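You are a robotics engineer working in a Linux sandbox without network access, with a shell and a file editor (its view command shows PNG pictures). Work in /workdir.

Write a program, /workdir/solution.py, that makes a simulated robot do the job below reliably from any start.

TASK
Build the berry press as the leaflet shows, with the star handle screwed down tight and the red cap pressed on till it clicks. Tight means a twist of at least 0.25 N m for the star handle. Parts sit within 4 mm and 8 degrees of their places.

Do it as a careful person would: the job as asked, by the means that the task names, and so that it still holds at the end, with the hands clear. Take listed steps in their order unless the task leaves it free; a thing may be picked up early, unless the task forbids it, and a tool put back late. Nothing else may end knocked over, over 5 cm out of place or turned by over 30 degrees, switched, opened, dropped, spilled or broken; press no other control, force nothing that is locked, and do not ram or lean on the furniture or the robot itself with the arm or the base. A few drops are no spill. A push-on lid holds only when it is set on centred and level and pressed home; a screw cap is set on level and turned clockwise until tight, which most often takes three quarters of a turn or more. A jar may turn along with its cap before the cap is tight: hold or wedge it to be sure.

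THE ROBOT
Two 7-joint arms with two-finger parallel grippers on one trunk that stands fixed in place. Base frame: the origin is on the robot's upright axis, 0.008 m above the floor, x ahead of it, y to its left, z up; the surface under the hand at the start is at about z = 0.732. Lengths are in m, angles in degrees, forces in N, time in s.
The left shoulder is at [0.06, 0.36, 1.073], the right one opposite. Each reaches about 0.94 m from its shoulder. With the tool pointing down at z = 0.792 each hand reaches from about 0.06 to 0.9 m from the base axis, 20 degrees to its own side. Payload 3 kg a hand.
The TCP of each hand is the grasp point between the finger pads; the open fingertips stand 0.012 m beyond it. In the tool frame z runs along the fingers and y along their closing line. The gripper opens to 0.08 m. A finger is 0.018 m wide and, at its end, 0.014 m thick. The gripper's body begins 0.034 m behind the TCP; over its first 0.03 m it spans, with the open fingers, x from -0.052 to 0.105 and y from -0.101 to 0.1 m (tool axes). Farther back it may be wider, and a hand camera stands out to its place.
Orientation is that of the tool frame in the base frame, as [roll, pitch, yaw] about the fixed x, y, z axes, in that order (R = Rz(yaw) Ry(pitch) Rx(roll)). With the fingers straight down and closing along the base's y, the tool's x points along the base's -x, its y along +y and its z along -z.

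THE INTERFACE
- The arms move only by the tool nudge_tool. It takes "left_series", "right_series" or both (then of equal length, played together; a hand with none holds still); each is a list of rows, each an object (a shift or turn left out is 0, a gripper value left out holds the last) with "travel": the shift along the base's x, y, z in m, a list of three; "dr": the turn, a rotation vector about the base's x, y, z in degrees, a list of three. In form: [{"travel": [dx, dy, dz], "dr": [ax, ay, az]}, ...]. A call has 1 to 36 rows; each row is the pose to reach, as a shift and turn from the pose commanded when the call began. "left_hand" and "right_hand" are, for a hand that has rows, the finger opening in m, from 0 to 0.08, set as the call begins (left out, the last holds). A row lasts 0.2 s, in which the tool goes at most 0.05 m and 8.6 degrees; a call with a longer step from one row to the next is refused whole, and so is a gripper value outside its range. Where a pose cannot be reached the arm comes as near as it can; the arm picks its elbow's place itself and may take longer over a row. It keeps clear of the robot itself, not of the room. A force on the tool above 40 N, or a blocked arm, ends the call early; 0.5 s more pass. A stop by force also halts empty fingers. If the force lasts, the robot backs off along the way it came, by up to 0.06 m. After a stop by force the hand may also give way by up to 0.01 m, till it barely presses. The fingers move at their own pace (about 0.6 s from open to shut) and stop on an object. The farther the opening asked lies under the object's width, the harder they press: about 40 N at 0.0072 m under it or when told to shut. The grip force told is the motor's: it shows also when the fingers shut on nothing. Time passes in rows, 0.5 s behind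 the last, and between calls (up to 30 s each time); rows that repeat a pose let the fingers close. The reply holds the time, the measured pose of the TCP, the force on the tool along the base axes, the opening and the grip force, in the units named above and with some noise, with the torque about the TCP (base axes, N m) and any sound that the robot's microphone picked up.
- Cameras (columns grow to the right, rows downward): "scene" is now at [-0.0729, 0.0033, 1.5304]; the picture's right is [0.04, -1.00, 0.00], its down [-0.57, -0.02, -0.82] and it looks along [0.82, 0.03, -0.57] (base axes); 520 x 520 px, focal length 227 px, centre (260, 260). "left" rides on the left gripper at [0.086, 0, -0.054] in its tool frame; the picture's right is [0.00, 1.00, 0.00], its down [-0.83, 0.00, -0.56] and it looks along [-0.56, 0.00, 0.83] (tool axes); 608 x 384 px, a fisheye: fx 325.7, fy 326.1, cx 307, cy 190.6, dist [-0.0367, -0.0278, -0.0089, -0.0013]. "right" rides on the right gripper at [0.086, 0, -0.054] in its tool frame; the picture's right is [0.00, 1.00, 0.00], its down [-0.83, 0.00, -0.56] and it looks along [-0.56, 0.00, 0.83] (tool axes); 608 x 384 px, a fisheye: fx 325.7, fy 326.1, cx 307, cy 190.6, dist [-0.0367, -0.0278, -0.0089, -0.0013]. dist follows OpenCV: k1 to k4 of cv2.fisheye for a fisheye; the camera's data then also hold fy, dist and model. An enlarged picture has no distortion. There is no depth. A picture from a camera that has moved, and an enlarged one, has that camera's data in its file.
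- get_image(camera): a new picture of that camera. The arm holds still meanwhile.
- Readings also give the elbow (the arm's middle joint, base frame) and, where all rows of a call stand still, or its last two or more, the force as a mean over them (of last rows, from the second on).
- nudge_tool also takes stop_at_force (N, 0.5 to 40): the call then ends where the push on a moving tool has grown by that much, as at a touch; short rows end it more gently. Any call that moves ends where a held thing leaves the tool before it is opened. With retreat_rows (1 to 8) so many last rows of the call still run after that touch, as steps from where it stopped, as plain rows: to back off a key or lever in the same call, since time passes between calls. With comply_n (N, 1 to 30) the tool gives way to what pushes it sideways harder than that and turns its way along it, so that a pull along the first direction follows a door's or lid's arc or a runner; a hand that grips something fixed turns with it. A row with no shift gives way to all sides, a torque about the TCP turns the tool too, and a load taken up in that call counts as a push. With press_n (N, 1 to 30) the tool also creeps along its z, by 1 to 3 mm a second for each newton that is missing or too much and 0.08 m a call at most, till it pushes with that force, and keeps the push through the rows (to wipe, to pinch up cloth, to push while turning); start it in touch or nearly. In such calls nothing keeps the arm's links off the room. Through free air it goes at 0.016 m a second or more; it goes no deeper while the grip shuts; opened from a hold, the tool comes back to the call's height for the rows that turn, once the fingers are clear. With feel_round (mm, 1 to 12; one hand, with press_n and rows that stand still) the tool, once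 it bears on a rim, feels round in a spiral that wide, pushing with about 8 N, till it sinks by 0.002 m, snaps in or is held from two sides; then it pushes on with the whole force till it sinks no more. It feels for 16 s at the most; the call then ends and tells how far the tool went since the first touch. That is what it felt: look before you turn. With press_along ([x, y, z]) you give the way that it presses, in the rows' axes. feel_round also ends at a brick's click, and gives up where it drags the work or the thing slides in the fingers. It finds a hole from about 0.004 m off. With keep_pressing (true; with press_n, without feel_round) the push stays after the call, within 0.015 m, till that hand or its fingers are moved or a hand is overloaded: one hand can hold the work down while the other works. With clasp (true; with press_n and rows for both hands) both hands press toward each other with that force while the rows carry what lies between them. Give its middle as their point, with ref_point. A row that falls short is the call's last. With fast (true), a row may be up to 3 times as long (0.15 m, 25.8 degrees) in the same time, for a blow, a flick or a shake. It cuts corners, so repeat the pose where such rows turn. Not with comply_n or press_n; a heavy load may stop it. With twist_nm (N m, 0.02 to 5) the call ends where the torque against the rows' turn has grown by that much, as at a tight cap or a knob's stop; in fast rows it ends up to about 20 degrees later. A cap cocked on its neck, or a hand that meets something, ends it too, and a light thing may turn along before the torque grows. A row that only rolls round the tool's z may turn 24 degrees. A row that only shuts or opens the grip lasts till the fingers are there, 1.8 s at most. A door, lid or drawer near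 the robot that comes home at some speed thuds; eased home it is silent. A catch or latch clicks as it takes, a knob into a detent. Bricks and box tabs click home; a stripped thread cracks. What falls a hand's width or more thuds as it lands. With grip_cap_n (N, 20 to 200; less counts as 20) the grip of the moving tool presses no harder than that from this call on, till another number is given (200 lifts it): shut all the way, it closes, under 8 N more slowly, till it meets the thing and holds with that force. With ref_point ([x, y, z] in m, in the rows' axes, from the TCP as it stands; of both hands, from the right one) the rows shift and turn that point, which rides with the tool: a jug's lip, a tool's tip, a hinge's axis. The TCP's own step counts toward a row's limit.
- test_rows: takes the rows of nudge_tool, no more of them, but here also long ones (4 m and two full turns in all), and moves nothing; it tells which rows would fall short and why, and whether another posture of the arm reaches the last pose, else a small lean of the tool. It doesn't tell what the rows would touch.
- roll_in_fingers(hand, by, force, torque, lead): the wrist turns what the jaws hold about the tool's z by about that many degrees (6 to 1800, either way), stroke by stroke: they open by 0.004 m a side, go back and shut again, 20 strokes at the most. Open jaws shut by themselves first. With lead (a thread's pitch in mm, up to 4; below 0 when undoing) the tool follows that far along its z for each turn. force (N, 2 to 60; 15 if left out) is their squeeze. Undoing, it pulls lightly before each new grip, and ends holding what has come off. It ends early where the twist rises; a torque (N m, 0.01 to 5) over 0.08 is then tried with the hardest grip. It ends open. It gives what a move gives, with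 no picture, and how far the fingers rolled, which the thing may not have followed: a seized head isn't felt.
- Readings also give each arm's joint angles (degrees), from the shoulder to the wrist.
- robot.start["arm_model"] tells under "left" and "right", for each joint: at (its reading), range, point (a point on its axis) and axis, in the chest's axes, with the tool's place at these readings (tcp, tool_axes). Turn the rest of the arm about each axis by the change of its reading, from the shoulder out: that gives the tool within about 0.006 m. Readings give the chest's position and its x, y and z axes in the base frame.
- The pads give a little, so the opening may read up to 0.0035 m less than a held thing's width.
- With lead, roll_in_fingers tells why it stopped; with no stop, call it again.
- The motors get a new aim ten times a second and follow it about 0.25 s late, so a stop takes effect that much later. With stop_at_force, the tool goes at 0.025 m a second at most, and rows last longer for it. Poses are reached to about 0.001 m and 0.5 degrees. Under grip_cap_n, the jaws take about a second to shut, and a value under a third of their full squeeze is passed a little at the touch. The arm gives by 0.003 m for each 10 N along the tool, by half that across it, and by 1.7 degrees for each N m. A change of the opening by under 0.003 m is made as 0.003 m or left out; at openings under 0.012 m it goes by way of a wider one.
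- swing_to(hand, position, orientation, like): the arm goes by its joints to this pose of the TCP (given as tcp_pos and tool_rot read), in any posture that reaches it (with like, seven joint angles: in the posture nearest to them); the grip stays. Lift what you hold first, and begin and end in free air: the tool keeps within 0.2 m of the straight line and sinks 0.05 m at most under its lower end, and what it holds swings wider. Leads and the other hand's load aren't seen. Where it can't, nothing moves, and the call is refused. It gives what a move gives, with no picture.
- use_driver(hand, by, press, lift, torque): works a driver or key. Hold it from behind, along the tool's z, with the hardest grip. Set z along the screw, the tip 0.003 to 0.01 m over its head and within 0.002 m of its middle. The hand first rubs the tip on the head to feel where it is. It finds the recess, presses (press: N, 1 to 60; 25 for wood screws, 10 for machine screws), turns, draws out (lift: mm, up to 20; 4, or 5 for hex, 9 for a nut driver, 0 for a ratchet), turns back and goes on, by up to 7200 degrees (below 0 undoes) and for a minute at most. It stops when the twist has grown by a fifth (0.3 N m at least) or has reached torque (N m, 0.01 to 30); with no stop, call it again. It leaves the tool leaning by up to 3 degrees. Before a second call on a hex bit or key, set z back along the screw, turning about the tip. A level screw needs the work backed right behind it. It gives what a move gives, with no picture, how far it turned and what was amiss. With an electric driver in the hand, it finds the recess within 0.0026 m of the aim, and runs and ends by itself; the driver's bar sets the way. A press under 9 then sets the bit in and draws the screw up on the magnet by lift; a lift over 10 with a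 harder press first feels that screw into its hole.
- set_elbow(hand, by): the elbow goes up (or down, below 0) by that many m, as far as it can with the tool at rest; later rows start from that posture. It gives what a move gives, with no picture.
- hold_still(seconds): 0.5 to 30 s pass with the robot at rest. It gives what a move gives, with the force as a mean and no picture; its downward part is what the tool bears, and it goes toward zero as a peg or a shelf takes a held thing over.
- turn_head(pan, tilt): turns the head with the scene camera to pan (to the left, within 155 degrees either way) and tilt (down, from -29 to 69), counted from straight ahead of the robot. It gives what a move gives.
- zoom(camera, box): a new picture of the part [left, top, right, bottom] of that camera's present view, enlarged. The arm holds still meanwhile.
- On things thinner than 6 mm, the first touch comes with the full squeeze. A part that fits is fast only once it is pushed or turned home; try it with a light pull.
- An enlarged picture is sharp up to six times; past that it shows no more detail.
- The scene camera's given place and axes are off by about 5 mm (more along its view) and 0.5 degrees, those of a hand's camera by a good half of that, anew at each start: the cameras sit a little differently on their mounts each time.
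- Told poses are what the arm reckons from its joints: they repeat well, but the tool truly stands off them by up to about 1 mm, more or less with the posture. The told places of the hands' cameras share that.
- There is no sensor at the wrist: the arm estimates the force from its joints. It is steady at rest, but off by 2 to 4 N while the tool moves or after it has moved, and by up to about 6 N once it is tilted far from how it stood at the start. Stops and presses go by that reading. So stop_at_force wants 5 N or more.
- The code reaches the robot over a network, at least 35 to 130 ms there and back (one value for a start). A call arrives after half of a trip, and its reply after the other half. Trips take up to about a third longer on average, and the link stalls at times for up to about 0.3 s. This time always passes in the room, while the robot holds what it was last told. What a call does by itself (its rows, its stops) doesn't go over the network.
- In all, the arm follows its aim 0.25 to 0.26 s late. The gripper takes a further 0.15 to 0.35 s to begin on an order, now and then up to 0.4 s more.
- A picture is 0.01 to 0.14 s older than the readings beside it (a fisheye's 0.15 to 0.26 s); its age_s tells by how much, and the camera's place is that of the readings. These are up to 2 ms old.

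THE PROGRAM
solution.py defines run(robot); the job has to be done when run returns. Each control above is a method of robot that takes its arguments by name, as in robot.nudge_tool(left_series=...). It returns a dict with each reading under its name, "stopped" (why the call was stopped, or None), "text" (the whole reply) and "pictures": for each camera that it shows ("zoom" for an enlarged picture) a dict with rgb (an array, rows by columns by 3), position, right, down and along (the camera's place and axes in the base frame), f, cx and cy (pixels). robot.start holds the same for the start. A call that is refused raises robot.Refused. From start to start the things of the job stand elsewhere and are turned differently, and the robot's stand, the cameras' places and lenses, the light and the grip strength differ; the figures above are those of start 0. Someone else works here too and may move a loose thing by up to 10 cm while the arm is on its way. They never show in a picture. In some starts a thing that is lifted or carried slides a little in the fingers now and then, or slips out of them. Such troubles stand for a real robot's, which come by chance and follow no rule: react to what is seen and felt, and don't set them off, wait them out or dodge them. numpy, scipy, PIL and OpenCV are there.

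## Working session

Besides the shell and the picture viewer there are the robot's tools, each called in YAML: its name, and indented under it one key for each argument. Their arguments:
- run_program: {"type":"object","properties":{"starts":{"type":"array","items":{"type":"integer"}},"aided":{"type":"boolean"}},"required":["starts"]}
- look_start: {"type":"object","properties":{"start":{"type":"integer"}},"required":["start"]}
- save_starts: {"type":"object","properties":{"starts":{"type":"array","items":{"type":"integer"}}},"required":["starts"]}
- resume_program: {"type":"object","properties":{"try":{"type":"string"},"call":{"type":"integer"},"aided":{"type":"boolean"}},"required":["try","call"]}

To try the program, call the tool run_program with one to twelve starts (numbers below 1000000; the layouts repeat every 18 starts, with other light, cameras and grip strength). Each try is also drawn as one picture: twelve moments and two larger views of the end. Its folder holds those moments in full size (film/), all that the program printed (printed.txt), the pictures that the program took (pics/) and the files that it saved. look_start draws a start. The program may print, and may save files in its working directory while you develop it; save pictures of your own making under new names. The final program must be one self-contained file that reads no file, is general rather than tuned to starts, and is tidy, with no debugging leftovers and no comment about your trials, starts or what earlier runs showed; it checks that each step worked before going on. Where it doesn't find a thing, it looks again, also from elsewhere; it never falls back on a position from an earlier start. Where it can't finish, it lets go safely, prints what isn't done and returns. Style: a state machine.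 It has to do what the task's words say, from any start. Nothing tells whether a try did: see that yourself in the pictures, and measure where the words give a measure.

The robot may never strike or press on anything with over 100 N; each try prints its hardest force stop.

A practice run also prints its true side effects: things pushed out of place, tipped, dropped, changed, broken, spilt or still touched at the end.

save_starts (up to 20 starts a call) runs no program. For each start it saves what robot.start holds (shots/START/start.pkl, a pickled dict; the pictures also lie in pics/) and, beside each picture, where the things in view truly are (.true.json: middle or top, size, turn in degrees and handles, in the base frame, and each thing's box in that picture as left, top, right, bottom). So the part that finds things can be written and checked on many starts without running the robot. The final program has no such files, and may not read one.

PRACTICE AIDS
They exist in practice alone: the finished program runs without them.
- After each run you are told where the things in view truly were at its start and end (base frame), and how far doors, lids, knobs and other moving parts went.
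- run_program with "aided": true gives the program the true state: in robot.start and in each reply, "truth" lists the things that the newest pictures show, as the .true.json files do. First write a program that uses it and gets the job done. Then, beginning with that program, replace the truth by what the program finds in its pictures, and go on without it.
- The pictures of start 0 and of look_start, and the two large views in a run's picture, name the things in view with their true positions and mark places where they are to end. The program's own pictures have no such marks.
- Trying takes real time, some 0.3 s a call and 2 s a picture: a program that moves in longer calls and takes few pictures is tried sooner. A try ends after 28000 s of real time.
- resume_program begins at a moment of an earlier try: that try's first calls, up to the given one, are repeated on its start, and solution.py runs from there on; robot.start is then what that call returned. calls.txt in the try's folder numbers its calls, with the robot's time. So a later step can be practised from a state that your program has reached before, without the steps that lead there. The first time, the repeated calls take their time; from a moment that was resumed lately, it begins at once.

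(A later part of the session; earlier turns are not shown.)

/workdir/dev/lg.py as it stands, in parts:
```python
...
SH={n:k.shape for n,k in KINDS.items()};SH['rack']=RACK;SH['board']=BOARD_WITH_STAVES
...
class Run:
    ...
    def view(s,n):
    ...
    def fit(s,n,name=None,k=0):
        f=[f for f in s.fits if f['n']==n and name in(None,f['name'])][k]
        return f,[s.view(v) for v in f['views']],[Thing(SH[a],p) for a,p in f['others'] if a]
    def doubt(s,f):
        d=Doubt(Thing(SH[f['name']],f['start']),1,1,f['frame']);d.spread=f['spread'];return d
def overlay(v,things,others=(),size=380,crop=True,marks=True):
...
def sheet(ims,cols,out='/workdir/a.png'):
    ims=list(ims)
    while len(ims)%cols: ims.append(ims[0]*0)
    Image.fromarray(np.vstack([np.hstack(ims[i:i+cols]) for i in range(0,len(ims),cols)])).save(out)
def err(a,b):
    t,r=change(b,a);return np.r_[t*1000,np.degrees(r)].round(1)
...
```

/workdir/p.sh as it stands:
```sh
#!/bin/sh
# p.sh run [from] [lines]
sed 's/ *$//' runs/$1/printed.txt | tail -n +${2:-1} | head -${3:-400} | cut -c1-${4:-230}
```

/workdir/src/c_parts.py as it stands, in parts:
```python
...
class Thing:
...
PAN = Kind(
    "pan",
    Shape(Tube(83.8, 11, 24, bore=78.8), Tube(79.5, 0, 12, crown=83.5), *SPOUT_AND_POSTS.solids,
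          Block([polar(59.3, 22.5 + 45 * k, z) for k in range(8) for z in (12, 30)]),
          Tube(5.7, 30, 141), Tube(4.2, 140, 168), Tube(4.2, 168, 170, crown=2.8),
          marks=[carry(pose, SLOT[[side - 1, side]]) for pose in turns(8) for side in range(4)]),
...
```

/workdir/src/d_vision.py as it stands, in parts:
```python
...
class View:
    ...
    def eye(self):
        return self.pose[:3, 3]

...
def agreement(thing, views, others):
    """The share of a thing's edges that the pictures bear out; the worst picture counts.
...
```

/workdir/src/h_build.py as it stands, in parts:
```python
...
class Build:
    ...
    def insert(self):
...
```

```bash
cd /workdir; ./p.sh 027_start3 3 150 150 | grep -v 'fit pan' | uniq
```

```text
446.4 # 280 INSPECT hoop r [ 42  38  -6  95 -65  36 -75] w 0.0114 cpu 0
      misfit [ 0.8 32.2  0.1]
      #286 fit hoop v2 q0.83 moved [ 2.3  2.9 19.1] [-1.8  2.6 -0. ] tilt 3/3 err [-0.1 -0.5  1.9]
      misfit [ 4.  28.7  3.2]
451.1 # 286 SETTLE hoop r [ 44  32  -6 106 -70  36 -67] w 0.0796 cpu 2
      misfit [ 4.  28.7  3.2]
      #303 fit hoop v2 q0.89 moved [ 1.9 -2.1 -0.2] [-2.1 -0.6  0. ] tilt 2/2 err [-0.7 -0.8 -0.2]
      misfit [ 2.8 -0.2  2.2]
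      #320 fit hoop v2 q0.90 moved [-0.1 -0.5  0.1] [-0.4  0.2  0. ] tilt 0/0 err [-0.8 -1.2  0.1]
      misfit [0.5 0.1 0.4]
321 settled hoop 139:0.9 z75 t0 y17.0 | -135:46.0/0 -92:44.4/3 -46:43.7/3 1:43.3/3 45:45.9/0 90:45.7/2 136:45.5/3 180:45.7/2 F [ 0.   0.8 -0.4] w 0.07
521.0 # 321 APPROACH pressing plate r [ 34  30   6 100   2  39 -22] w 0.0796 cpu 4
      #324 fit plate v1 q0.80 moved [ 0.3 -1.   0. ] [-0.4 -0.7 -0. ] tilt 0/0 err [ 0.2 -0.6 -0. ]
      #327 fit plate v2 q0.01 moved [-0.  0.  0.] [-0.  0. -0.] tilt 0/0 err [-40.8 -60.6  -0. ]
approach: the pressing plate is not where it should be
531.8 # 327 RECOVER pressing plate r [ 28  44 -12  97 -48  56 -53] w 0.0556 cpu 8
535.3 # 329 FIND pressing plate r [ 28  38 -12  98 -48  58 -56] w 0.0624 cpu 8
540.8 # 342 APPROACH pressing plate r [  7 -32 -26 147 -15  63  -8] w 0.0624 cpu 11
      #345 fit plate v1 q0.76 moved [-1.1 -0.8  1.1] [ 0.   0.2 -0. ] tilt 1/0 err [ 0.7 -0.4 -0.6]
      #348 fit plate v2 q0.74 moved [-0.4  0.   0.7] [ 0.4  0.3 -0. ] tilt 0/0 err [ 0.2 -0.4  0.1]
556.1 # 348 PICK pressing plate r [ 27  47  -8  90 -56  51 -59] w 0.0556 cpu 15 cost 0.41 lift 0 hold 0
      #353 fit plate v1 q0.90 moved [-0.1 -0.3  0.1] [ 0.1 -0.   0.1] tilt 0/0 err [-0.6 -0.2 -0.3]
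      #353 fit plate v1 q0.91 moved [-0.1 -0.2  0.1] [ 0.2 -0.1  0.2] tilt 0/0 err [-0.7 -0.2 -0.3]
565.9 # 353 CARRY pressing plate r [ 26  49  -8  89 -56  50 -58] w 0.0276 cpu 15
      #356 fit plate v1 q0.90 moved [0.2 0.2 0.1] [-0.   0.1 -0. ] tilt 0/1 err [-0.3 -0.4  0.4]
      #356 fit plate v1 q0.91 moved [0.2 0.1 0.1] [-0.1  0.3 -0.1] tilt 1/1 err [-0.3 -0.4  0.3]
573.1 # 357 INSERT pressing plate r [ 33  39   4  88 -67  31 -89] w 0.0276 cpu 17 cost 2.96 lift 34 hold -1
586.0 # 361 INSPECT pressing plate r [ 35  45   1  86 -73  28 -82] w 0.0356 cpu 17
      misfit [ 0.4 34.   0.4]
      #367 fit plate v2 q0.77 moved [  0.4   0.6 -10.4] [-0.8 -0.2 -0. ] tilt 1/0 err [ 0.4 -0.1 -0.3]
      misfit [ 0.7 -0.3  0.7]
590.9 # 367 APPROACH spacer r [ 42  46   5  82 -68  37 -82] w 0.08 cpu 18
      #370 fit block v1 q0.92 moved [-1.2 -0.6  0.7] [-0.   0.6 -0. ] tilt 1/0 err [-0.5 -0.6  0. ]
      #373 fit block v2 q0.92 moved [ 0.1 -0.  -0.1] [ 0.4  0.2 -0. ] tilt 1/0 err [-0.4 -0.6 -0. ]
599.2 # 373 PICK spacer r [ 44  38  -1 104 -51  64 -43] w 0.074 cpu 21 cost 0.31 lift 0 hold 0
      #378 fit block v1 q0.83 moved [ 0.  -0.1 -0.5] [ 0.  -0.1  0. ] tilt 1/0 err [-0.4 -0.6  0.7]
      #378 fit block v1 q0.84 moved [-0.1 -0.1 -0.6] [ 0.2 -0.6  0.3] tilt 1/0 err [-0.5 -0.4  0.7]
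608.5 # 378 CARRY spacer r [ 43  40  -1 104 -52  62 -42] w 0.0454 cpu 21
      #381 fit block v1 q0.87 moved [0.1 0.3 0.1] [ 0. -0.  0.] tilt 0/0 err [ 0.  -0.5  0.2]
      #381 fit block v1 q0.85 moved [-1.4  0.4 -1.1] [-0.2 -5.9 -0.3] tilt 6/0 err [-1.9 -0.6 -0.1]
      #383 fit block v1 q0.88 moved [-0.1 -0.  -0. ] [ 0. -0.  0.] tilt 0/1 err [ 0.3 -0.9  0.3]
      #383 fit block v1 q0.87 moved [-0.2 -0.  -0. ] [-0.  -0.1 -0. ] tilt 0/1 err [ 0.2 -0.9  0.2]
616.5 # 384 INSERT spacer r [ 38  42   2  83 -61  44 -82] w 0.0454 cpu 22 cost 0.89 lift 1 hold -1
628.7 # 388 INSPECT spacer r [ 39  47   1  81 -64  42 -78] w 0.0534 cpu 22
      misfit [0.1 1.  0.3]
      #394 fit block v2 q0.87 moved [-0.3  0.3  0.5] [-0.5 -0.3 -0. ] tilt 0/0 err [-0.4  0.1  0.8]
      misfit [0.4 0.9 0.3]
632.8 # 394 APPROACH washer r [ 42  34  -4 102 -71  37 -66] w 0.08 cpu 23
      #398 fit washer v1 q0.88 moved [-0.7 -0.6  1.3] [-1.9 -0.6  0.1] tilt 2/0 err [-0.2 -0.   0.7]
      #401 fit washer v2 q0.88 moved [ 0.3  0.3 -0.6] [ 1.   0.6 -0. ] tilt 2/0 err [0.1 0.2 0.2]
      #404 fit washer v3 q0.86 moved [ 0.  -0.1  0.2] [ 0.2 -0.2  0. ] tilt 2/0 err [0.1 0.1 0.4]
      #407 fit washer v4 q0.86 moved [ 0.1 -0.   0.1] [ 0.2 -0.4  0. ] tilt 2/0 err [0.1 0.1 0.5]
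654.3 # 407 PICK washer r [14 45  2 96 58 58 50] w 0.058 cpu 30 cost 0.38 lift 0 hold 0
      #412 fit washer v1 q0.97 moved [ 0.3  0.  -0.1] [-0. -0. -0.] tilt 1/0 err [-0.1 -0.2  0.7]
      #412 fit washer v1 q0.98 moved [ 0.7  0.  -0.4] [-0.  -0.5 -0. ] tilt 1/0 err [-0.1 -0.2  1.2]
664.1 # 412 CARRY washer r [15 47  1 95 59 57 48] w 0.0292 cpu 30
      #416 fit washer v1 q0.94 moved [ 0.4  0.  -0.2] [-0. -0. -0.] tilt 0/1 err [-0.3  0.1  1.8]
      #416 fit washer v1 q0.93 moved [ 1.6 -0.  -1.2] [-0.  -1.5 -0. ] tilt 1/1 err [-0.2  0.1  3.3]
676.2 # 417 INSERT washer r [ 41  44  -2  82 -60  43 -81] w 0.0292 cpu 31 cost 0.86 lift 1 hold -1
685.0 # 420 INSPECT washer r [ 41  44  -2  82 -60  42 -80] w 0.0372 cpu 31
      misfit [0.6 1.4 0.1]
      #426 fit washer v2 q0.90 moved [ 0.4 -0.2  0.1] [ 1.  -1.9 -0. ] tilt 2/0 err [0.4 0.  0.5]
      misfit [0.5 0.5 2.2]
689.4 # 426 APPROACH star handle r [ 44  36  -6 101 -69  37 -67] w 0.08 cpu 32
      #429 fit handle v1 q0.81 moved [-1.9 -0.8  1.9] [-2.4 -0.2 -0.6] tilt 1/0 err [-1.1  0.5  1. ]
      #432 fit handle v2 q0.79 moved [ 0.5 -0.3 -0.4] [-0.9 -0.  -0.4] tilt 1/0 err [-0.7  0.1  0.6]
697.4 # 432 PICK star handle r [ 37  42 -13 100 -26  73 -34] w 0.076 cpu 33 cost 0.20 lift 0 hold 0
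      #437 fit handle v1 q0.91 moved [ 0.  -0.1 -0.1] [ 0.  0. -0.] tilt 1/0 err [-0.1  0.   1. ]
      #437 fit handle v1 q0.90 moved [ 0.2 -0.1 -0. ] [0.1 0.9 0.1] tilt 2/0 err [-0.1 -0.1  1.1]
706.4 # 437 CARRY star handle r [ 37  44 -12  99 -26  74 -34] w 0.048 cpu 34
      #440 fit handle v1 q0.93 moved [0.3 0.3 0.3] [ 0.   0.1 -0.1] tilt 0/2 err [ 0.4 -0.7  1. ]
      #440 fit handle v1 q0.92 moved [0.8 0.3 0.1] [ 0.2  2.3 -0.2] tilt 2/2 err [ 0.6 -0.8  1.6]
712.7 # 441 INSERT star handle r [ 46  49  -5  72 -51  58 -77] w 0.048 cpu 34 cost 0.66 lift 9 hold -1
720.4 # 444 INSPECT star handle r [ 46  48  -5  73 -51  58 -78] w 0.055 cpu 34
      misfit [0.5 9.6 0.2]
      #450 fit handle v2 q0.83 moved [-0.5  0.   1.1] [-0.6  1.5  0.7] tilt 2/0 err [-0.8 -0.6  1.6]
      misfit [0.6 9.6 1.7]
724.5 # 450 SCREW star handle r [ 49  35  -5  95 -56  54 -67] w 0.08 cpu 35
    787.0 # 458 roll_in_fingers ['fingers rolled: 720.0', 'strokes: 5'] [0.7076, 0.09, 0.8917] [0.3, 0.9, 1.2] 0.0716
    840.7 # 460 roll_in_fingers ['fingers rolled: 720.0', 'strokes: 5'] [0.7072, 0.0902, 0.8888] [0.8, 0.2, 0.7] 0.0716
    894.9 # 462 roll_in_fingers ['fingers rolled: 720.0', 'strokes: 5'] [0.7072, 0.0897, 0.885] [0.2, 0.8, 2.1] 0.0716
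    917.5 # 464 roll_in_fingers ['fingers rolled: 11.0', 'strokes: 2', 'stopped: the twist at the wrist rose to the torque asked for'] [0.7078, 0.0897
      misfit [0.6 9.6 1.7]
      #471 fit handle v2 q0.81 moved [ 0.5  0.5 -2.6] [ -0.3  -1.4 -17.5] tilt 1/0 err [0.1 0.2 0.4]
      misfit [0.2 0.3 1. ]
923.6 # 471 APPROACH red cap l [ 19  31  11  92  -7  57 -16] w 0.0796 cpu 36
      #474 fit cap v1 q0.98 moved [0.1 0.5 0.9] [-0.4  0.1 -0.6] tilt 1/0 err [ 1.9  0.  -0.3]
      #477 fit cap v2 q0.98 moved [-0.8  0.7  1. ] [ 0.1  0.3 -0.1] tilt 1/0 err [1.2 0.8 0.6]
931.3 # 477 PICK red cap l [  5  37  -2 107   3  35   2] w 0.0456 cpu 38 cost 0.28 lift 0 hold 3
      #482 fit cap v1 q0.92 moved [-0.1  0.8  0.2] [-0.1 -0.   0. ] tilt 1/0 err [1.2 0.2 0.7]
      #482 fit cap v1 q0.93 moved [-0.3  0.8  0.3] [-0.8 -0.5 -0. ] tilt 1/0 err [1.4 0.2 0.6]
940.2 # 482 CARRY red cap l [  5  39  -2 106   3  34   2] w 0.0168 cpu 38
      #485 fit cap v1 q0.95 moved [-0.2  0.3  0.1] [-0.1  0.  -0. ] tilt 0/1 err [ 1.4 -0.1  0.8]
      #485 fit cap v1 q0.95 moved [-0.4  0.3  0.2] [-0.4 -0.  -0. ] tilt 1/1 err [ 1.6 -0.1  0.6]
945.7 # 486 INSERT red cap l [19 35  5 89 -3 57  8] w 0.0168 cpu 39 cost 0.30 lift 3 hold -1
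951.6 # 489 INSPECT red cap l [18 32  5 88 -3 60  8] w 0.0248 cpu 39
      misfit [0.5 3.6 0.4]
      #495 fit cap v2 q0.98 moved [-0.2  0.1 -0.1] [ 0.2 -0.4 -0. ] tilt 1/0 err [0.3 0.2 1.4]
      misfit [0.7 2.4 0.6]
955.7 # 495 PRESS red cap l [15 36  4 82 -2 62  3] w 0.0798 cpu 40
    971.9 # 506 nudge_tool ['heard: snap'] [0.7082, 0.0897, 0.9323] [-3.9, 2.3, 16.1] 0.0
      #513 fit cap v2 q0.98 moved [-0.6 -0.2 -0.9] [-0.1  0.8 -0. ] tilt 0/0 err [-0.3  0.3  1.4]
      misfit [0.3 1.5 0.3]
977.4 # 513 FINISH red cap l [21 35  8 83 -6 62 -1] w 0.0796 cpu 41
      #519 fit hoop v2 q0.92 moved [-0.   0.7  0.8] [0.1 0.1 0. ] tilt 0/0 err [-0.2  0.3  0.8]
      misfit [0.3 0.9 0.4]
The press is built.
522 end hoop 53:0.1 z75 t0 y18.0 | -179:46.0/0 -134:45.9/0 -90:47.0/0 -45:46.7/0 -1:46.1/0 44:46.1/0 89:46.1/0 136:46.0/0 F [0.5 0.6 0.1] w 0.0796
```

```bash
cd /workdir && ./p.sh 018_start0 62 34 170; echo; ./p.sh 018_start1 26 22 170; echo; ./p.sh 018_start1 184 14 170; grep -n 'FIND' runs/018_start[01]/printed.txt | cut -c1-120
```

```text
      #214 fit stave v2 q0.68 moved [ 0.  -0.3 -1. ] [ 0.4 -0.  -0.7] tilt 1/0 err [-0.3 -0.2  0.7]
387.4 # 214 PICK stave l [-12  29  23 118 -79  18 -94] w 0.037 cpu 138 cost 0.66 lift 0 hold 4
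      #219 fit stave v1 q0.86 moved [-0.   0.2 -0.2] [ 0.  -0.1  0.1] tilt 1/1 err [-0.6 -1.2 -0.2]
      #219 fit stave v1 q0.86 moved [-0.  -0.  -0.3] [ 0.2 -0.2  0.3] tilt 1/1 err [-0.6 -1.  -0. ]
396.4 # 219 CARRY stave l [-10  31  21 117 -83  18 -91] w 0.009 cpu 138
      #223 fit stave v1 q0.86 moved [-0.2  0.1  0.2] [ 0.  -0.1  0. ] tilt 0/0 err [-0.6 -0.3  0.4]
      #223 fit stave v1 q0.86 moved [-0.3  0.1  0.3] [-0.  -0.4  0.1] tilt 0/0 err [-0.6 -0.2  0.3]
      #223 fit pan v1 q0.82 moved [-0.  -0.3  0.1] [-0.   0.  -0.2] tilt 0/0 err [-1.1 -0.5  0.5]
409.8 # 224 INSERT stave l [  6  34  26 113  33  22  92] w 0.009 cpu 139 cost 0.67 lift 1 hold -1
416.2 # 227 INSPECT stave l [  5  31  26 114  34  24  93] w 0.016 cpu 139
      misfit [0.8 0.4 0.3]
      #233 fit pan v2 q0.83 moved [ 0.2  0.3 -0.1] [-0.   0.   0.1] tilt 0/0 err [-0.9 -0.3  0.4]
      #233 fit stave v2 q0.60 moved [ 0.4 -0.   0.1] [0.1 0.3 0.2] tilt 0/0 err [-1.3 -0.3  0.7]
inspect: the stave is not where it should be
420.8 # 233 RECOVER stave l [  3  20  30 128  46  21  84] w 0.0799 cpu 140
424.4 # 235 FIND stave l [  3  13  29 129  44  27  89] w 0.0799 cpu 140
      #255 fit stave v2 q0.78 moved [0.2 1.2 0.5] [ 1.1  0.5 -0.9] tilt 1/0 err [-1.5  0.9  1.1]
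447.0 # 255 APPROACH stave r [ 31  26 -19 115  79  64  47] w 0.0799 cpu 167
      #258 fit stave v1 q0.94 moved [-0.  -1.7  0.6] [-1.  -0.4  0.4] tilt 0/0 err [-1.5 -0.8  1.7]
      #261 fit stave v2 q0.92 moved [ 0.4  0.  -1.2] [-0.2  0.4 -0.1] tilt 1/0 err [-1.1 -0.7  0.5]
479.3 # 261 PICK stave r [ 41  32 -17 107  66  48  63] w 0.0368 cpu 169 cost 0.63 lift 0 hold 0
      #266 fit stave v1 q0.92 moved [ 0.6  0.5 -0.2] [-0.1  0.2 -0. ] tilt 1/0 err [-1.2 -0.9  0.6]
      #266 fit stave v1 q0.94 moved [ 2.2  0.5 -0.1] [-0.3  1.8 -0. ] tilt 1/0 err [-1.2  0.5  1.6]
488.5 # 266 CARRY stave r [ 40  34 -15 106  67  48  62] w 0.009 cpu 169
      #270 fit stave v1 q0.87 moved [-0.2 -0.2  0.1] [ 0.1  0.  -0. ] tilt 0/0 err [1.  0.6 0.2]
      #270 fit stave v1 q0.87 moved [-0.5 -0.2  0.5] [ 0.2  0.2 -0.1] tilt 0/0 err [ 1.   0.7 -0.2]
      #270 fit pan v1 q0.91 moved [1.3 0.7 0.2] [-0.   0.  -0.2] tilt 0/0 err [0.3 0.6 0.5]
      #274 fit stave v1 q0.97 moved [ 0.3  0.5 -0.3] [-0.  -0.   0.1] tilt 0/0 err [-0.8 -0.3  0.9]
      #274 fit stave v1 q0.92 moved [ 1.5  0.1 -0.3] [0.3 0.9 0.4] tilt 1/0 err [-1.2  0.6  1.7]
      #274 fit pan v1 q0.94 moved [-0.7 -0.9 -0. ] [ 0. -0. -0.] tilt 0/0 err [-0.4 -0.3  0.5]
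507.4 # 275 INSERT stave r [ 35  49 -16  83  63  56  68] w 0.009 cpu 170 cost 0.83 lift 1 hold -1
513.8 # 278 INSPECT stave r [ 35  45 -17  84  61  56  70] w 0.016 cpu 170
      misfit [0.4 0.9 0.3]
      #284 fit pan v2 q0.86 moved [ 0.1 -0.1 -0.1] [ 0.   0.  -0.2] tilt 0/0 err [-0.4 -0.3  0.5]

138.1 # 92 CARRY stave l [-21  54  33  74 -20  91  17] w 0.009 cpu 22
      #95 fit stave v1 q0.93 moved [0.4 0.1 0.1] [-0.1 -0.   0. ] tilt 0/0 err [-0.1  0.6 -0.1]
      #95 fit stave v1 q0.93 moved [ 0.7  0.1 -0.2] [-0.2 -0.1  0.2] tilt 0/0 err [-0.   0.7  0.3]
      #95 fit pan v1 q0.94 moved [-0.3  0.6 -0. ] [-0. -0.  0.] tilt 0/0 err [ 0.4  1.1 -0.7]
146.7 # 96 INSERT stave l [  7  62  37  65 -70  70 -73] w 0.009 cpu 23 cost 1.44 lift 8 hold -1
152.8 # 99 INSPECT stave l [  6  59  39  66 -69  72 -74] w 0.016 cpu 23
      misfit [0.2 8.5 0.1]
      #105 fit pan v2 q0.90 moved [ 0.2 -0.7 -0. ] [-0.  -0.  -0.1] tilt 0/0 err [ 0.5  0.4 -0.7]
      #105 fit stave v2 q0.54 moved [-0.3  0.  -1.1] [0.5 0.3 0.2] tilt 1/0 err [-0.3  0.   0.8]
inspect: the stave is not where it should be
157.3 # 105 RECOVER stave l [ -6  41  44  94 -66  68 -66] w 0.0794 cpu 24
161.0 # 107 FIND stave l [ -7  37  46  93 -62  70 -70] w 0.0794 cpu 24
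      #127 fit stave v2 q0.79 moved [-0.1  0.  -1.1] [ 1.  -0.1 -0.4] tilt 1/0 err [-0.1  0.   0.8]
183.0 # 127 APPROACH stave l [ 22  44  23  87 -82  69 -58] w 0.0794 cpu 53
      #130 fit stave v1 q0.91 moved [ 0.5 -0.  -0.3] [-0.8 -0.2  1.2] tilt 0/0 err [0.4 0.  0.5]
      #133 fit stave v2 q0.90 moved [ 0.1 -0.1 -0. ] [-0.1 -0.1 -0.3] tilt 0/0 err [ 0.5 -0.1  0.5]
216.2 # 133 PICK stave l [ 13  57  27  66 -59  67 -75] w 0.0374 cpu 54 cost 0.94 lift 0 hold 4
      #138 fit stave v1 q0.96 moved [0.1 0.  0. ] [ 0.  -0.1 -0. ] tilt 0/0 err [0.4 0.8 0.4]
      #138 fit stave v1 q0.95 moved [ 0.1 -0.  -0.1] [ 0.  -0.2  0. ] tilt 0/0 err [0.4 0.8 0.6]
225.2 # 138 CARRY stave l [ 13  58  26  66 -59  66 -74] w 0.009 cpu 54
      #140 fit stave v1 q0.96 moved [-0.  -0.  -0.2] [-0.  -0.1 -0. ] tilt 0/0 err [0.9 0.5 0.4]
      #140 fit stave v1 q0.95 moved [ 0.1 -0.  -0.4] [ 0.  -0.2 -0.1] tilt 0/0 err [0.8 0.5 0.6]

      misfit [ 0.4 -0.4  0.2]
742.4 # 419 APPROACH hoop l [10 38  3 98 59 18 99] w 0.08 cpu 189
      #425 fit hoop v1 q0.82 moved [ 1.9 -1.  -1.8] [ 0.1  0.3 -0. ] tilt 1/0 err [ 0.1 -1.1  1.5]
      #428 fit hoop v2 q0.82 moved [ 0.1 -0.2 -0. ] [ 0.3  0.3 -0. ] tilt 1/0 err [ 0.2 -1.3  1.5]
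761.6 # 428 PICK hoop r [ 17  51   6  86 -79  39 -67] w 0.032 cpu 192 cost 0.62 lift 0 hold 0
pick: the hoop is not in the fingers
768.9 # 431 RECOVER hoop r [ 17  57   4  82 -81  37 -64] w 0.0 cpu 192
772.1 # 433 FIND hoop r [ 17  50   5  87 -79  38 -67] w 0.0061 cpu 192
779.6 # 447 APPROACH hoop r [-14 -29  -7 147  -4  61 -18] w 0.0061 cpu 194
      #450 fit hoop v1 q0.89 moved [-2.   0.5  1.5] [0.6 0.  0. ] tilt 1/0 err [-0.1 -0.3  1.2]
      #453 fit hoop v2 q0.89 moved [ 0.4  0.  -0.1] [0.3 0.2 0. ] tilt 0/0 err [ 0.2 -0.3  1.1]
792.3 # 453 PICK hoop r [ 6 56  9 75 38 71 52] w 0.0326 cpu 197 cost 0.76 lift 0 hold 2
      #458 fit hoop v1 q0.97 moved [ 0.7 -0.5  2.4] [0.5 0.1 0.1] tilt 0/1 err [ 0.6 -0.1  1.2]
      #458 fit hoop v1 q0.97 moved [ 0.8 -0.4  3.3] [ 0.6 -0.7  0.2] tilt 1/1 err [0.4 0.5 0.7]
runs/018_start0/printed.txt:4:65.1 # 55 FIND stave l [-55 -33  31 147  18  64 -37] w 0.0799 cpu 18 
runs/018_start0/printed.txt:22:157.1 # 98 FIND stave l [  6  50  47  94 -90  55 -78] w 0.0797 cpu 43 
runs/018_start0/printed.txt:39:245.4 # 143 FIND stave l [  -6   41   50  108  -61   35 -130] w 0.0798 cpu 80 
runs/018_start0/printed.txt:58:329.2 # 188 FIND stave l [-13  29  45 104   0  55  88] w 0.0799 cpu 105 
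runs/018_start0/printed.txt:77:424.4 # 235 FIND stave l [  3  13  29 129  44  27  89] w 0.0799 cpu 140 
runs/018_start0/printed.txt:98:518.6 # 284 FIND stave r [ 39  27 -18 108  61  52  64] w 0.0792 cpu 171 
runs/018_start0/printed.txt:117:599.4 # 328 FIND stave l [ 16  19  15 127  69  27  64] w 0.0799 cpu 199 
runs/018_start0/printed.txt:136:686.0 # 372 FIND stave l [ 24  28  -7 106  36  64  47] w 0.0799 cpu 233 
runs/018_start0/printed.txt:155:780.8 # 418 FIND stave l [ 44  33 -22 110  90  18  86] w 0.0798 cpu 260 
runs/018_start1/printed.txt:37:161.0 # 107 FIND stave l [ -7  37  46  93 -62  70 -70] w 0.0794 cpu 24 
runs/018_start1/printed.txt:71:279.7 # 175 FIND stave l [-9 41 25 96 34 45 75] w 0.0797 cpu 59 
runs/018_start1/printed.txt:92:356.0 # 219 FIND stave l [  5  24  15 117  40  34  80] w 0.0797 cpu 83 
runs/018_start1/printed.txt:113:438.2 # 264 FIND stave l [ 14  39 -11  90  44  77  45] w 0.0794 cpu 109 
runs/018_start1/printed.txt:134:518.4 # 309 FIND stave l [  15   26   -4  118  -47    8 -120] w 0.0794 cpu 134 
runs/018_start1/printed.txt:162:651.9 # 373 FIND stave l [   6   32   15  119  -49   -8 -153] w 0.08 cpu 163 
runs/018_start1/printed.txt:191:772.1 # 433 FIND hoop r [ 17  50   5  87 -79  38 -67] w 0.0061 cpu 192 
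```

```bash
cd /workdir && cat > dev/v1.py <<'E'
import sys;sys.path.insert(0,'dev')
from lg import *
ims=[]
for d in sorted(glob.glob('runs/01[78]_start*')):
    R=Run(d[5:])
    print(d[5:],'stock',[round(float(f['q']),2) for f in R.fits if f['name']=='stave' and f['state']=='calibrate'][:8],'board',[round(float(f['q']),2) for f in R.fits if f['name']=='board'],'insp',[round(float(f['q']),2) for f in R.fits if f['name']=='stave' and f['state']=='inspect'])
for r,n in (('018_start0',233),('018_start1',105)):
    R=Run(r);f,V,O=R.fit(n,'stave');ims+=[overlay(v,[Thing(SH['stave'],f['pose'])],O,size=400) for v in V];print([agreement(Thing(SH['stave'],f['pose']),[v],O) for v in V])
for r in ('018_start0','018_start5'):
    R=Run(r);f=[f for f in R.fits if f['name']=='stave' and f['state']=='calibrate'][:8];v=R.view(f[0]['views'][0]);T=[Thing(SH['stave'],x['start']) for x in f];ims.append(overlay(v,T,T,size=400))
sheet(ims,3)
E
python dev/v1.py
```

```text
017_start0 stock [0.88, 0.92, 0.88, 0.9, 0.94, 0.94, 0.95, 0.95] board [0.74, 0.55, 0.86, 0.45] insp [0.81, 0.7, 0.72, 0.82, 0.7, 0.75]
017_start1 stock [0.89, 0.89, 0.91, 0.88, 0.87, 0.94, 0.95, 0.95] board [0.73, 0.61, 0.83, 0.8] insp [0.82, 0.83, 0.96, 0.82, 0.91, 0.8, 0.81]
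017_start2 stock [0.88, 0.91, 0.87, 0.92, 0.86, 0.92, 0.96, 0.94] board [0.76, 0.58, 0.82, 0.66] insp [0.87, 0.77, 0.95, 0.78, 0.89, 0.85, 0.93, 0.64]
017_start3 stock [0.88, 0.92, 0.91, 0.93, 0.85, 0.92, 0.97, 0.95] board [0.83, 0.43, 0.9, 0.57] insp [0.81, 0.83, 0.93, 0.65, 0.79, 0.85, 0.84, 0.61]Traceback (most recent call last):
  File "/workdir/dev/v1.py", line 5, in <module>
    R=Run(d[5:])
  File "/workdir/dev/lg.py", line 11, in __init__
    d='/workdir/runs/'+d;s.d=d;log=pickle.load(open(d+'/log.pkl','rb'))
                                               ~~~~^^^^^^^^^^^^^^^^^^^
FileNotFoundError: [Errno 2] No such file or directory: '/workdir/runs/017_start5/log.pkl'
```

View /workdir/a.png

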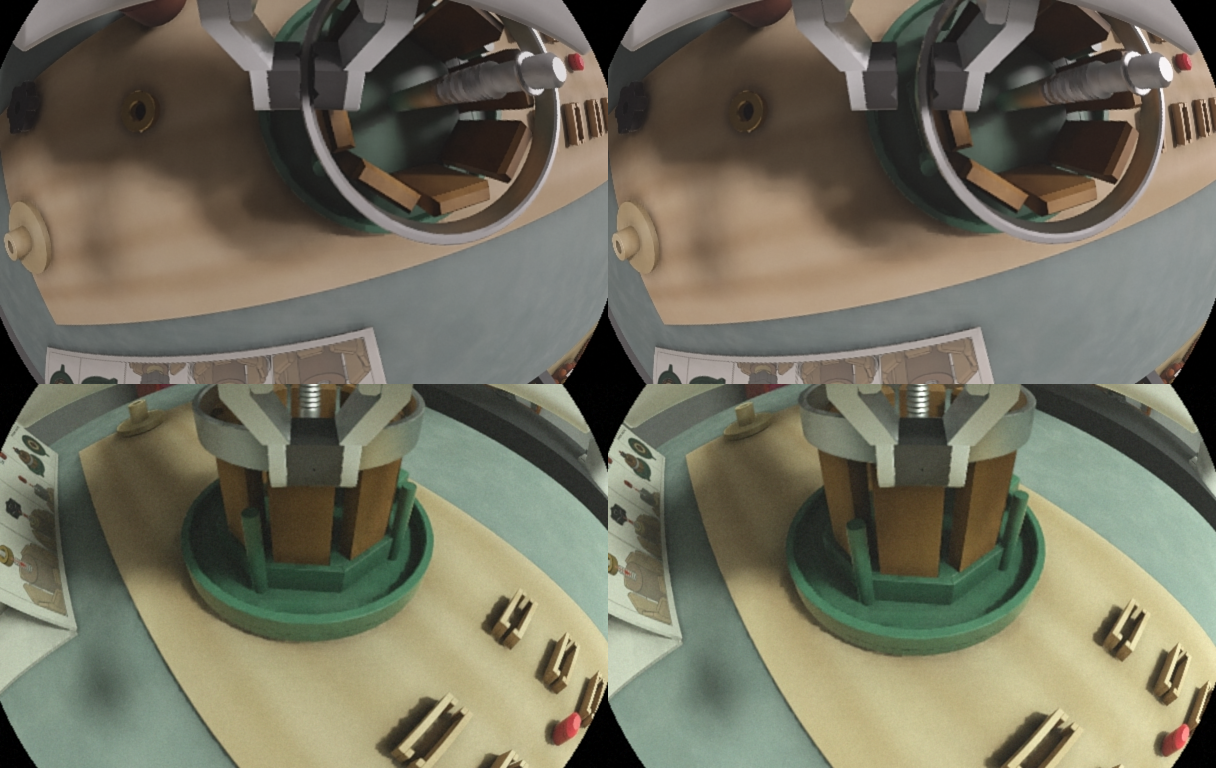

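```bash
cd /workdir && sed -i 's/01\[78\]_start/018_start/' dev/v1.py && python dev/v1.py
```

```text
018_start0 stock [0.21, 0.43, 0.38, 0.38, 0.32, 0.35, 0.32, 0.45] board [0.74, 0.43, 0.87, 0.68] insp [0.72, 0.81, 0.77, 0.6, 0.65, 0.9, 0.62, 0.89, 0.71]
018_start1 stock [0.41, 0.35, 0.45, 0.39, 0.51, 0.5, 0.79, 0.49] board [0.79, 0.76, 0.83, 0.8] insp [0.73, 0.54, 0.72, 0.91, 0.75, 0.83, 0.66, 0.84, 0.72]
018_start3 stock [0.88, 0.92, 0.9, 0.92, 0.85, 0.89, 0.95, 0.93] board [0.71, 0.7, 0.86, 0.84] insp [0.74, 0.7, 0.81, 0.82, 0.83, 0.75, 0.9, 0.75]
018_start5 stock [0.73, 0.69, 0.7, 0.7, 0.84, 0.85, 0.95, 0.81] board [0.72, 0.5, 0.83, 0.51] insp [0.71, 0.72, 0.85, 0.65, 0.82, 0.86, 0.88, 0.87]
[np.float64(0.5967513670823444), np.float64(0.9401289088338687)]
[np.float64(0.543062966711949), np.float64(0.940482641563697)]
```

View /workdir/a.png

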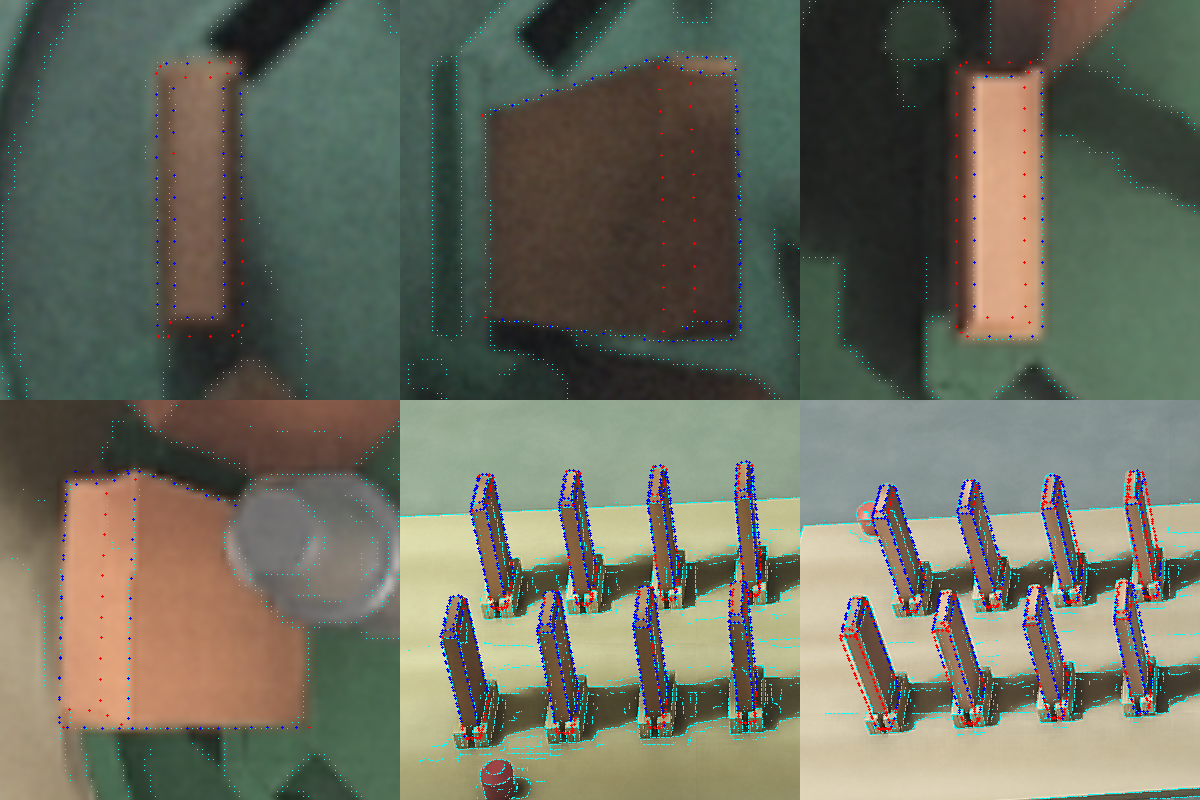

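```bash
cd /workdir && cat > dev/v1.py <<'E'
import sys;sys.path.insert(0,'dev')
from lg import *
ims=[]
for r in ('018_start0','018_start1','018_start5'):
    R=Run(r);F=[f for f in R.fits if f['name']=='stave' and f['state']=='calibrate'][:8];v=R.view(F[0]['views'][0])
    for f in F[:2]:
        O=[Thing(SH[a],p) for a,p in f['others'] if a];d=R.doubt(f)
        print(r,f['q'],err(f['pose'],f['start']),agreement(d.thing,[v],O),fit(d,[v],O),err(d.thing.pose,f['start']))
    n=min(k for k in R.log if k>F[0]['n']);l=R.log[n]
    ms=[l['mount'] for l in R.log.values() if l['cam']=='scene'];print(err(ms[-1],np.eye(4)))
    v.mount.pose=ms[-1]
    ims+=[overlay(v,[Thing(PAN.shape,l['pan'])],size=420),overlay(v,[Thing(SH['stave'],x['start']) for x in F],size=420)]
    print([(round(f['q'],2),((f['pose']-l['pan'])[:3,3]*1000).round(1).tolist()) for f in R.fits if f['name']=='pan' and f['state'] in('survey','calibrate')][:3])
sheet(ims[::2]+ims[1::2],3)
E
python dev/v1.py
```

```text
018_start0 0.2079644318979771 [ 1.3 -5.5  0.1  0.3  0.1 -0.1] 0.7865869097989271 0.8422142271446657 [-0.4  0.2 -0.3  0.2  0.   0.2]
018_start0 0.43365835693680777 [0.5 0.5 0.7 0.1 0.2 0.1] 0.8558290629450016 0.8173630342572398 [-0.6  0.6 -0.6  0.4 -0.   0.1]
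[ 9.1 -3.6 -1.7  0.   0.   0. ]
[(np.float64(0.86), [-5.7, 9.1, 0.2]), (np.float64(0.9), [-2.3, 9.2, -3.4]), (np.float64(0.86), [-1.4, 0.0, -2.1])]
018_start1 0.4139006375857336 [ 0.8 -2.2  0.1  0.   0.1  0.1] 0.6965851578378619 0.758669918060701 [-0.1  0.4  0.1 -0.3 -0.   0. ]
018_start1 0.34950837853564687 [ 0.7 -2.7  0.   0.1  0.   0. ] 0.7576905522177835 0.7800235859311843 [-0.3 -0.  -0.3 -0.2 -0.1  0. ]
[ 2.1 -9.   1.7  0.   0.   0.1]
[(np.float64(0.84), [-9.7, 0.8, -4.3]), (np.float64(0.87), [-7.6, 1.0, -6.4]), (np.float64(0.9), [1.2, -2.3, 5.2])]
018_start5 0.7259542970705881 [ 2.  -4.9  1.3  0.1  0.1  0.4] 0.6568433080918694 0.811169460264476 [0.8 0.8 0.9 0.2 0.3 0.4]
018_start5 0.6915029796732928 [ 0.4 -3.9  0.   0.1  0.   0.3] 0.3537980907819227 0.778633197639762 [0.2 1.8 0.4 0.1 0.1 0.3]
[ 5.3 -3.4  0.7  0.   0.   0. ]
[(np.float64(0.77), [-8.5, 6.3, 4.1]), (np.float64(0.87), [-3.7, 6.0, -1.1]), (np.float64(0.9), [-1.2, -2.3, -0.3])]
```

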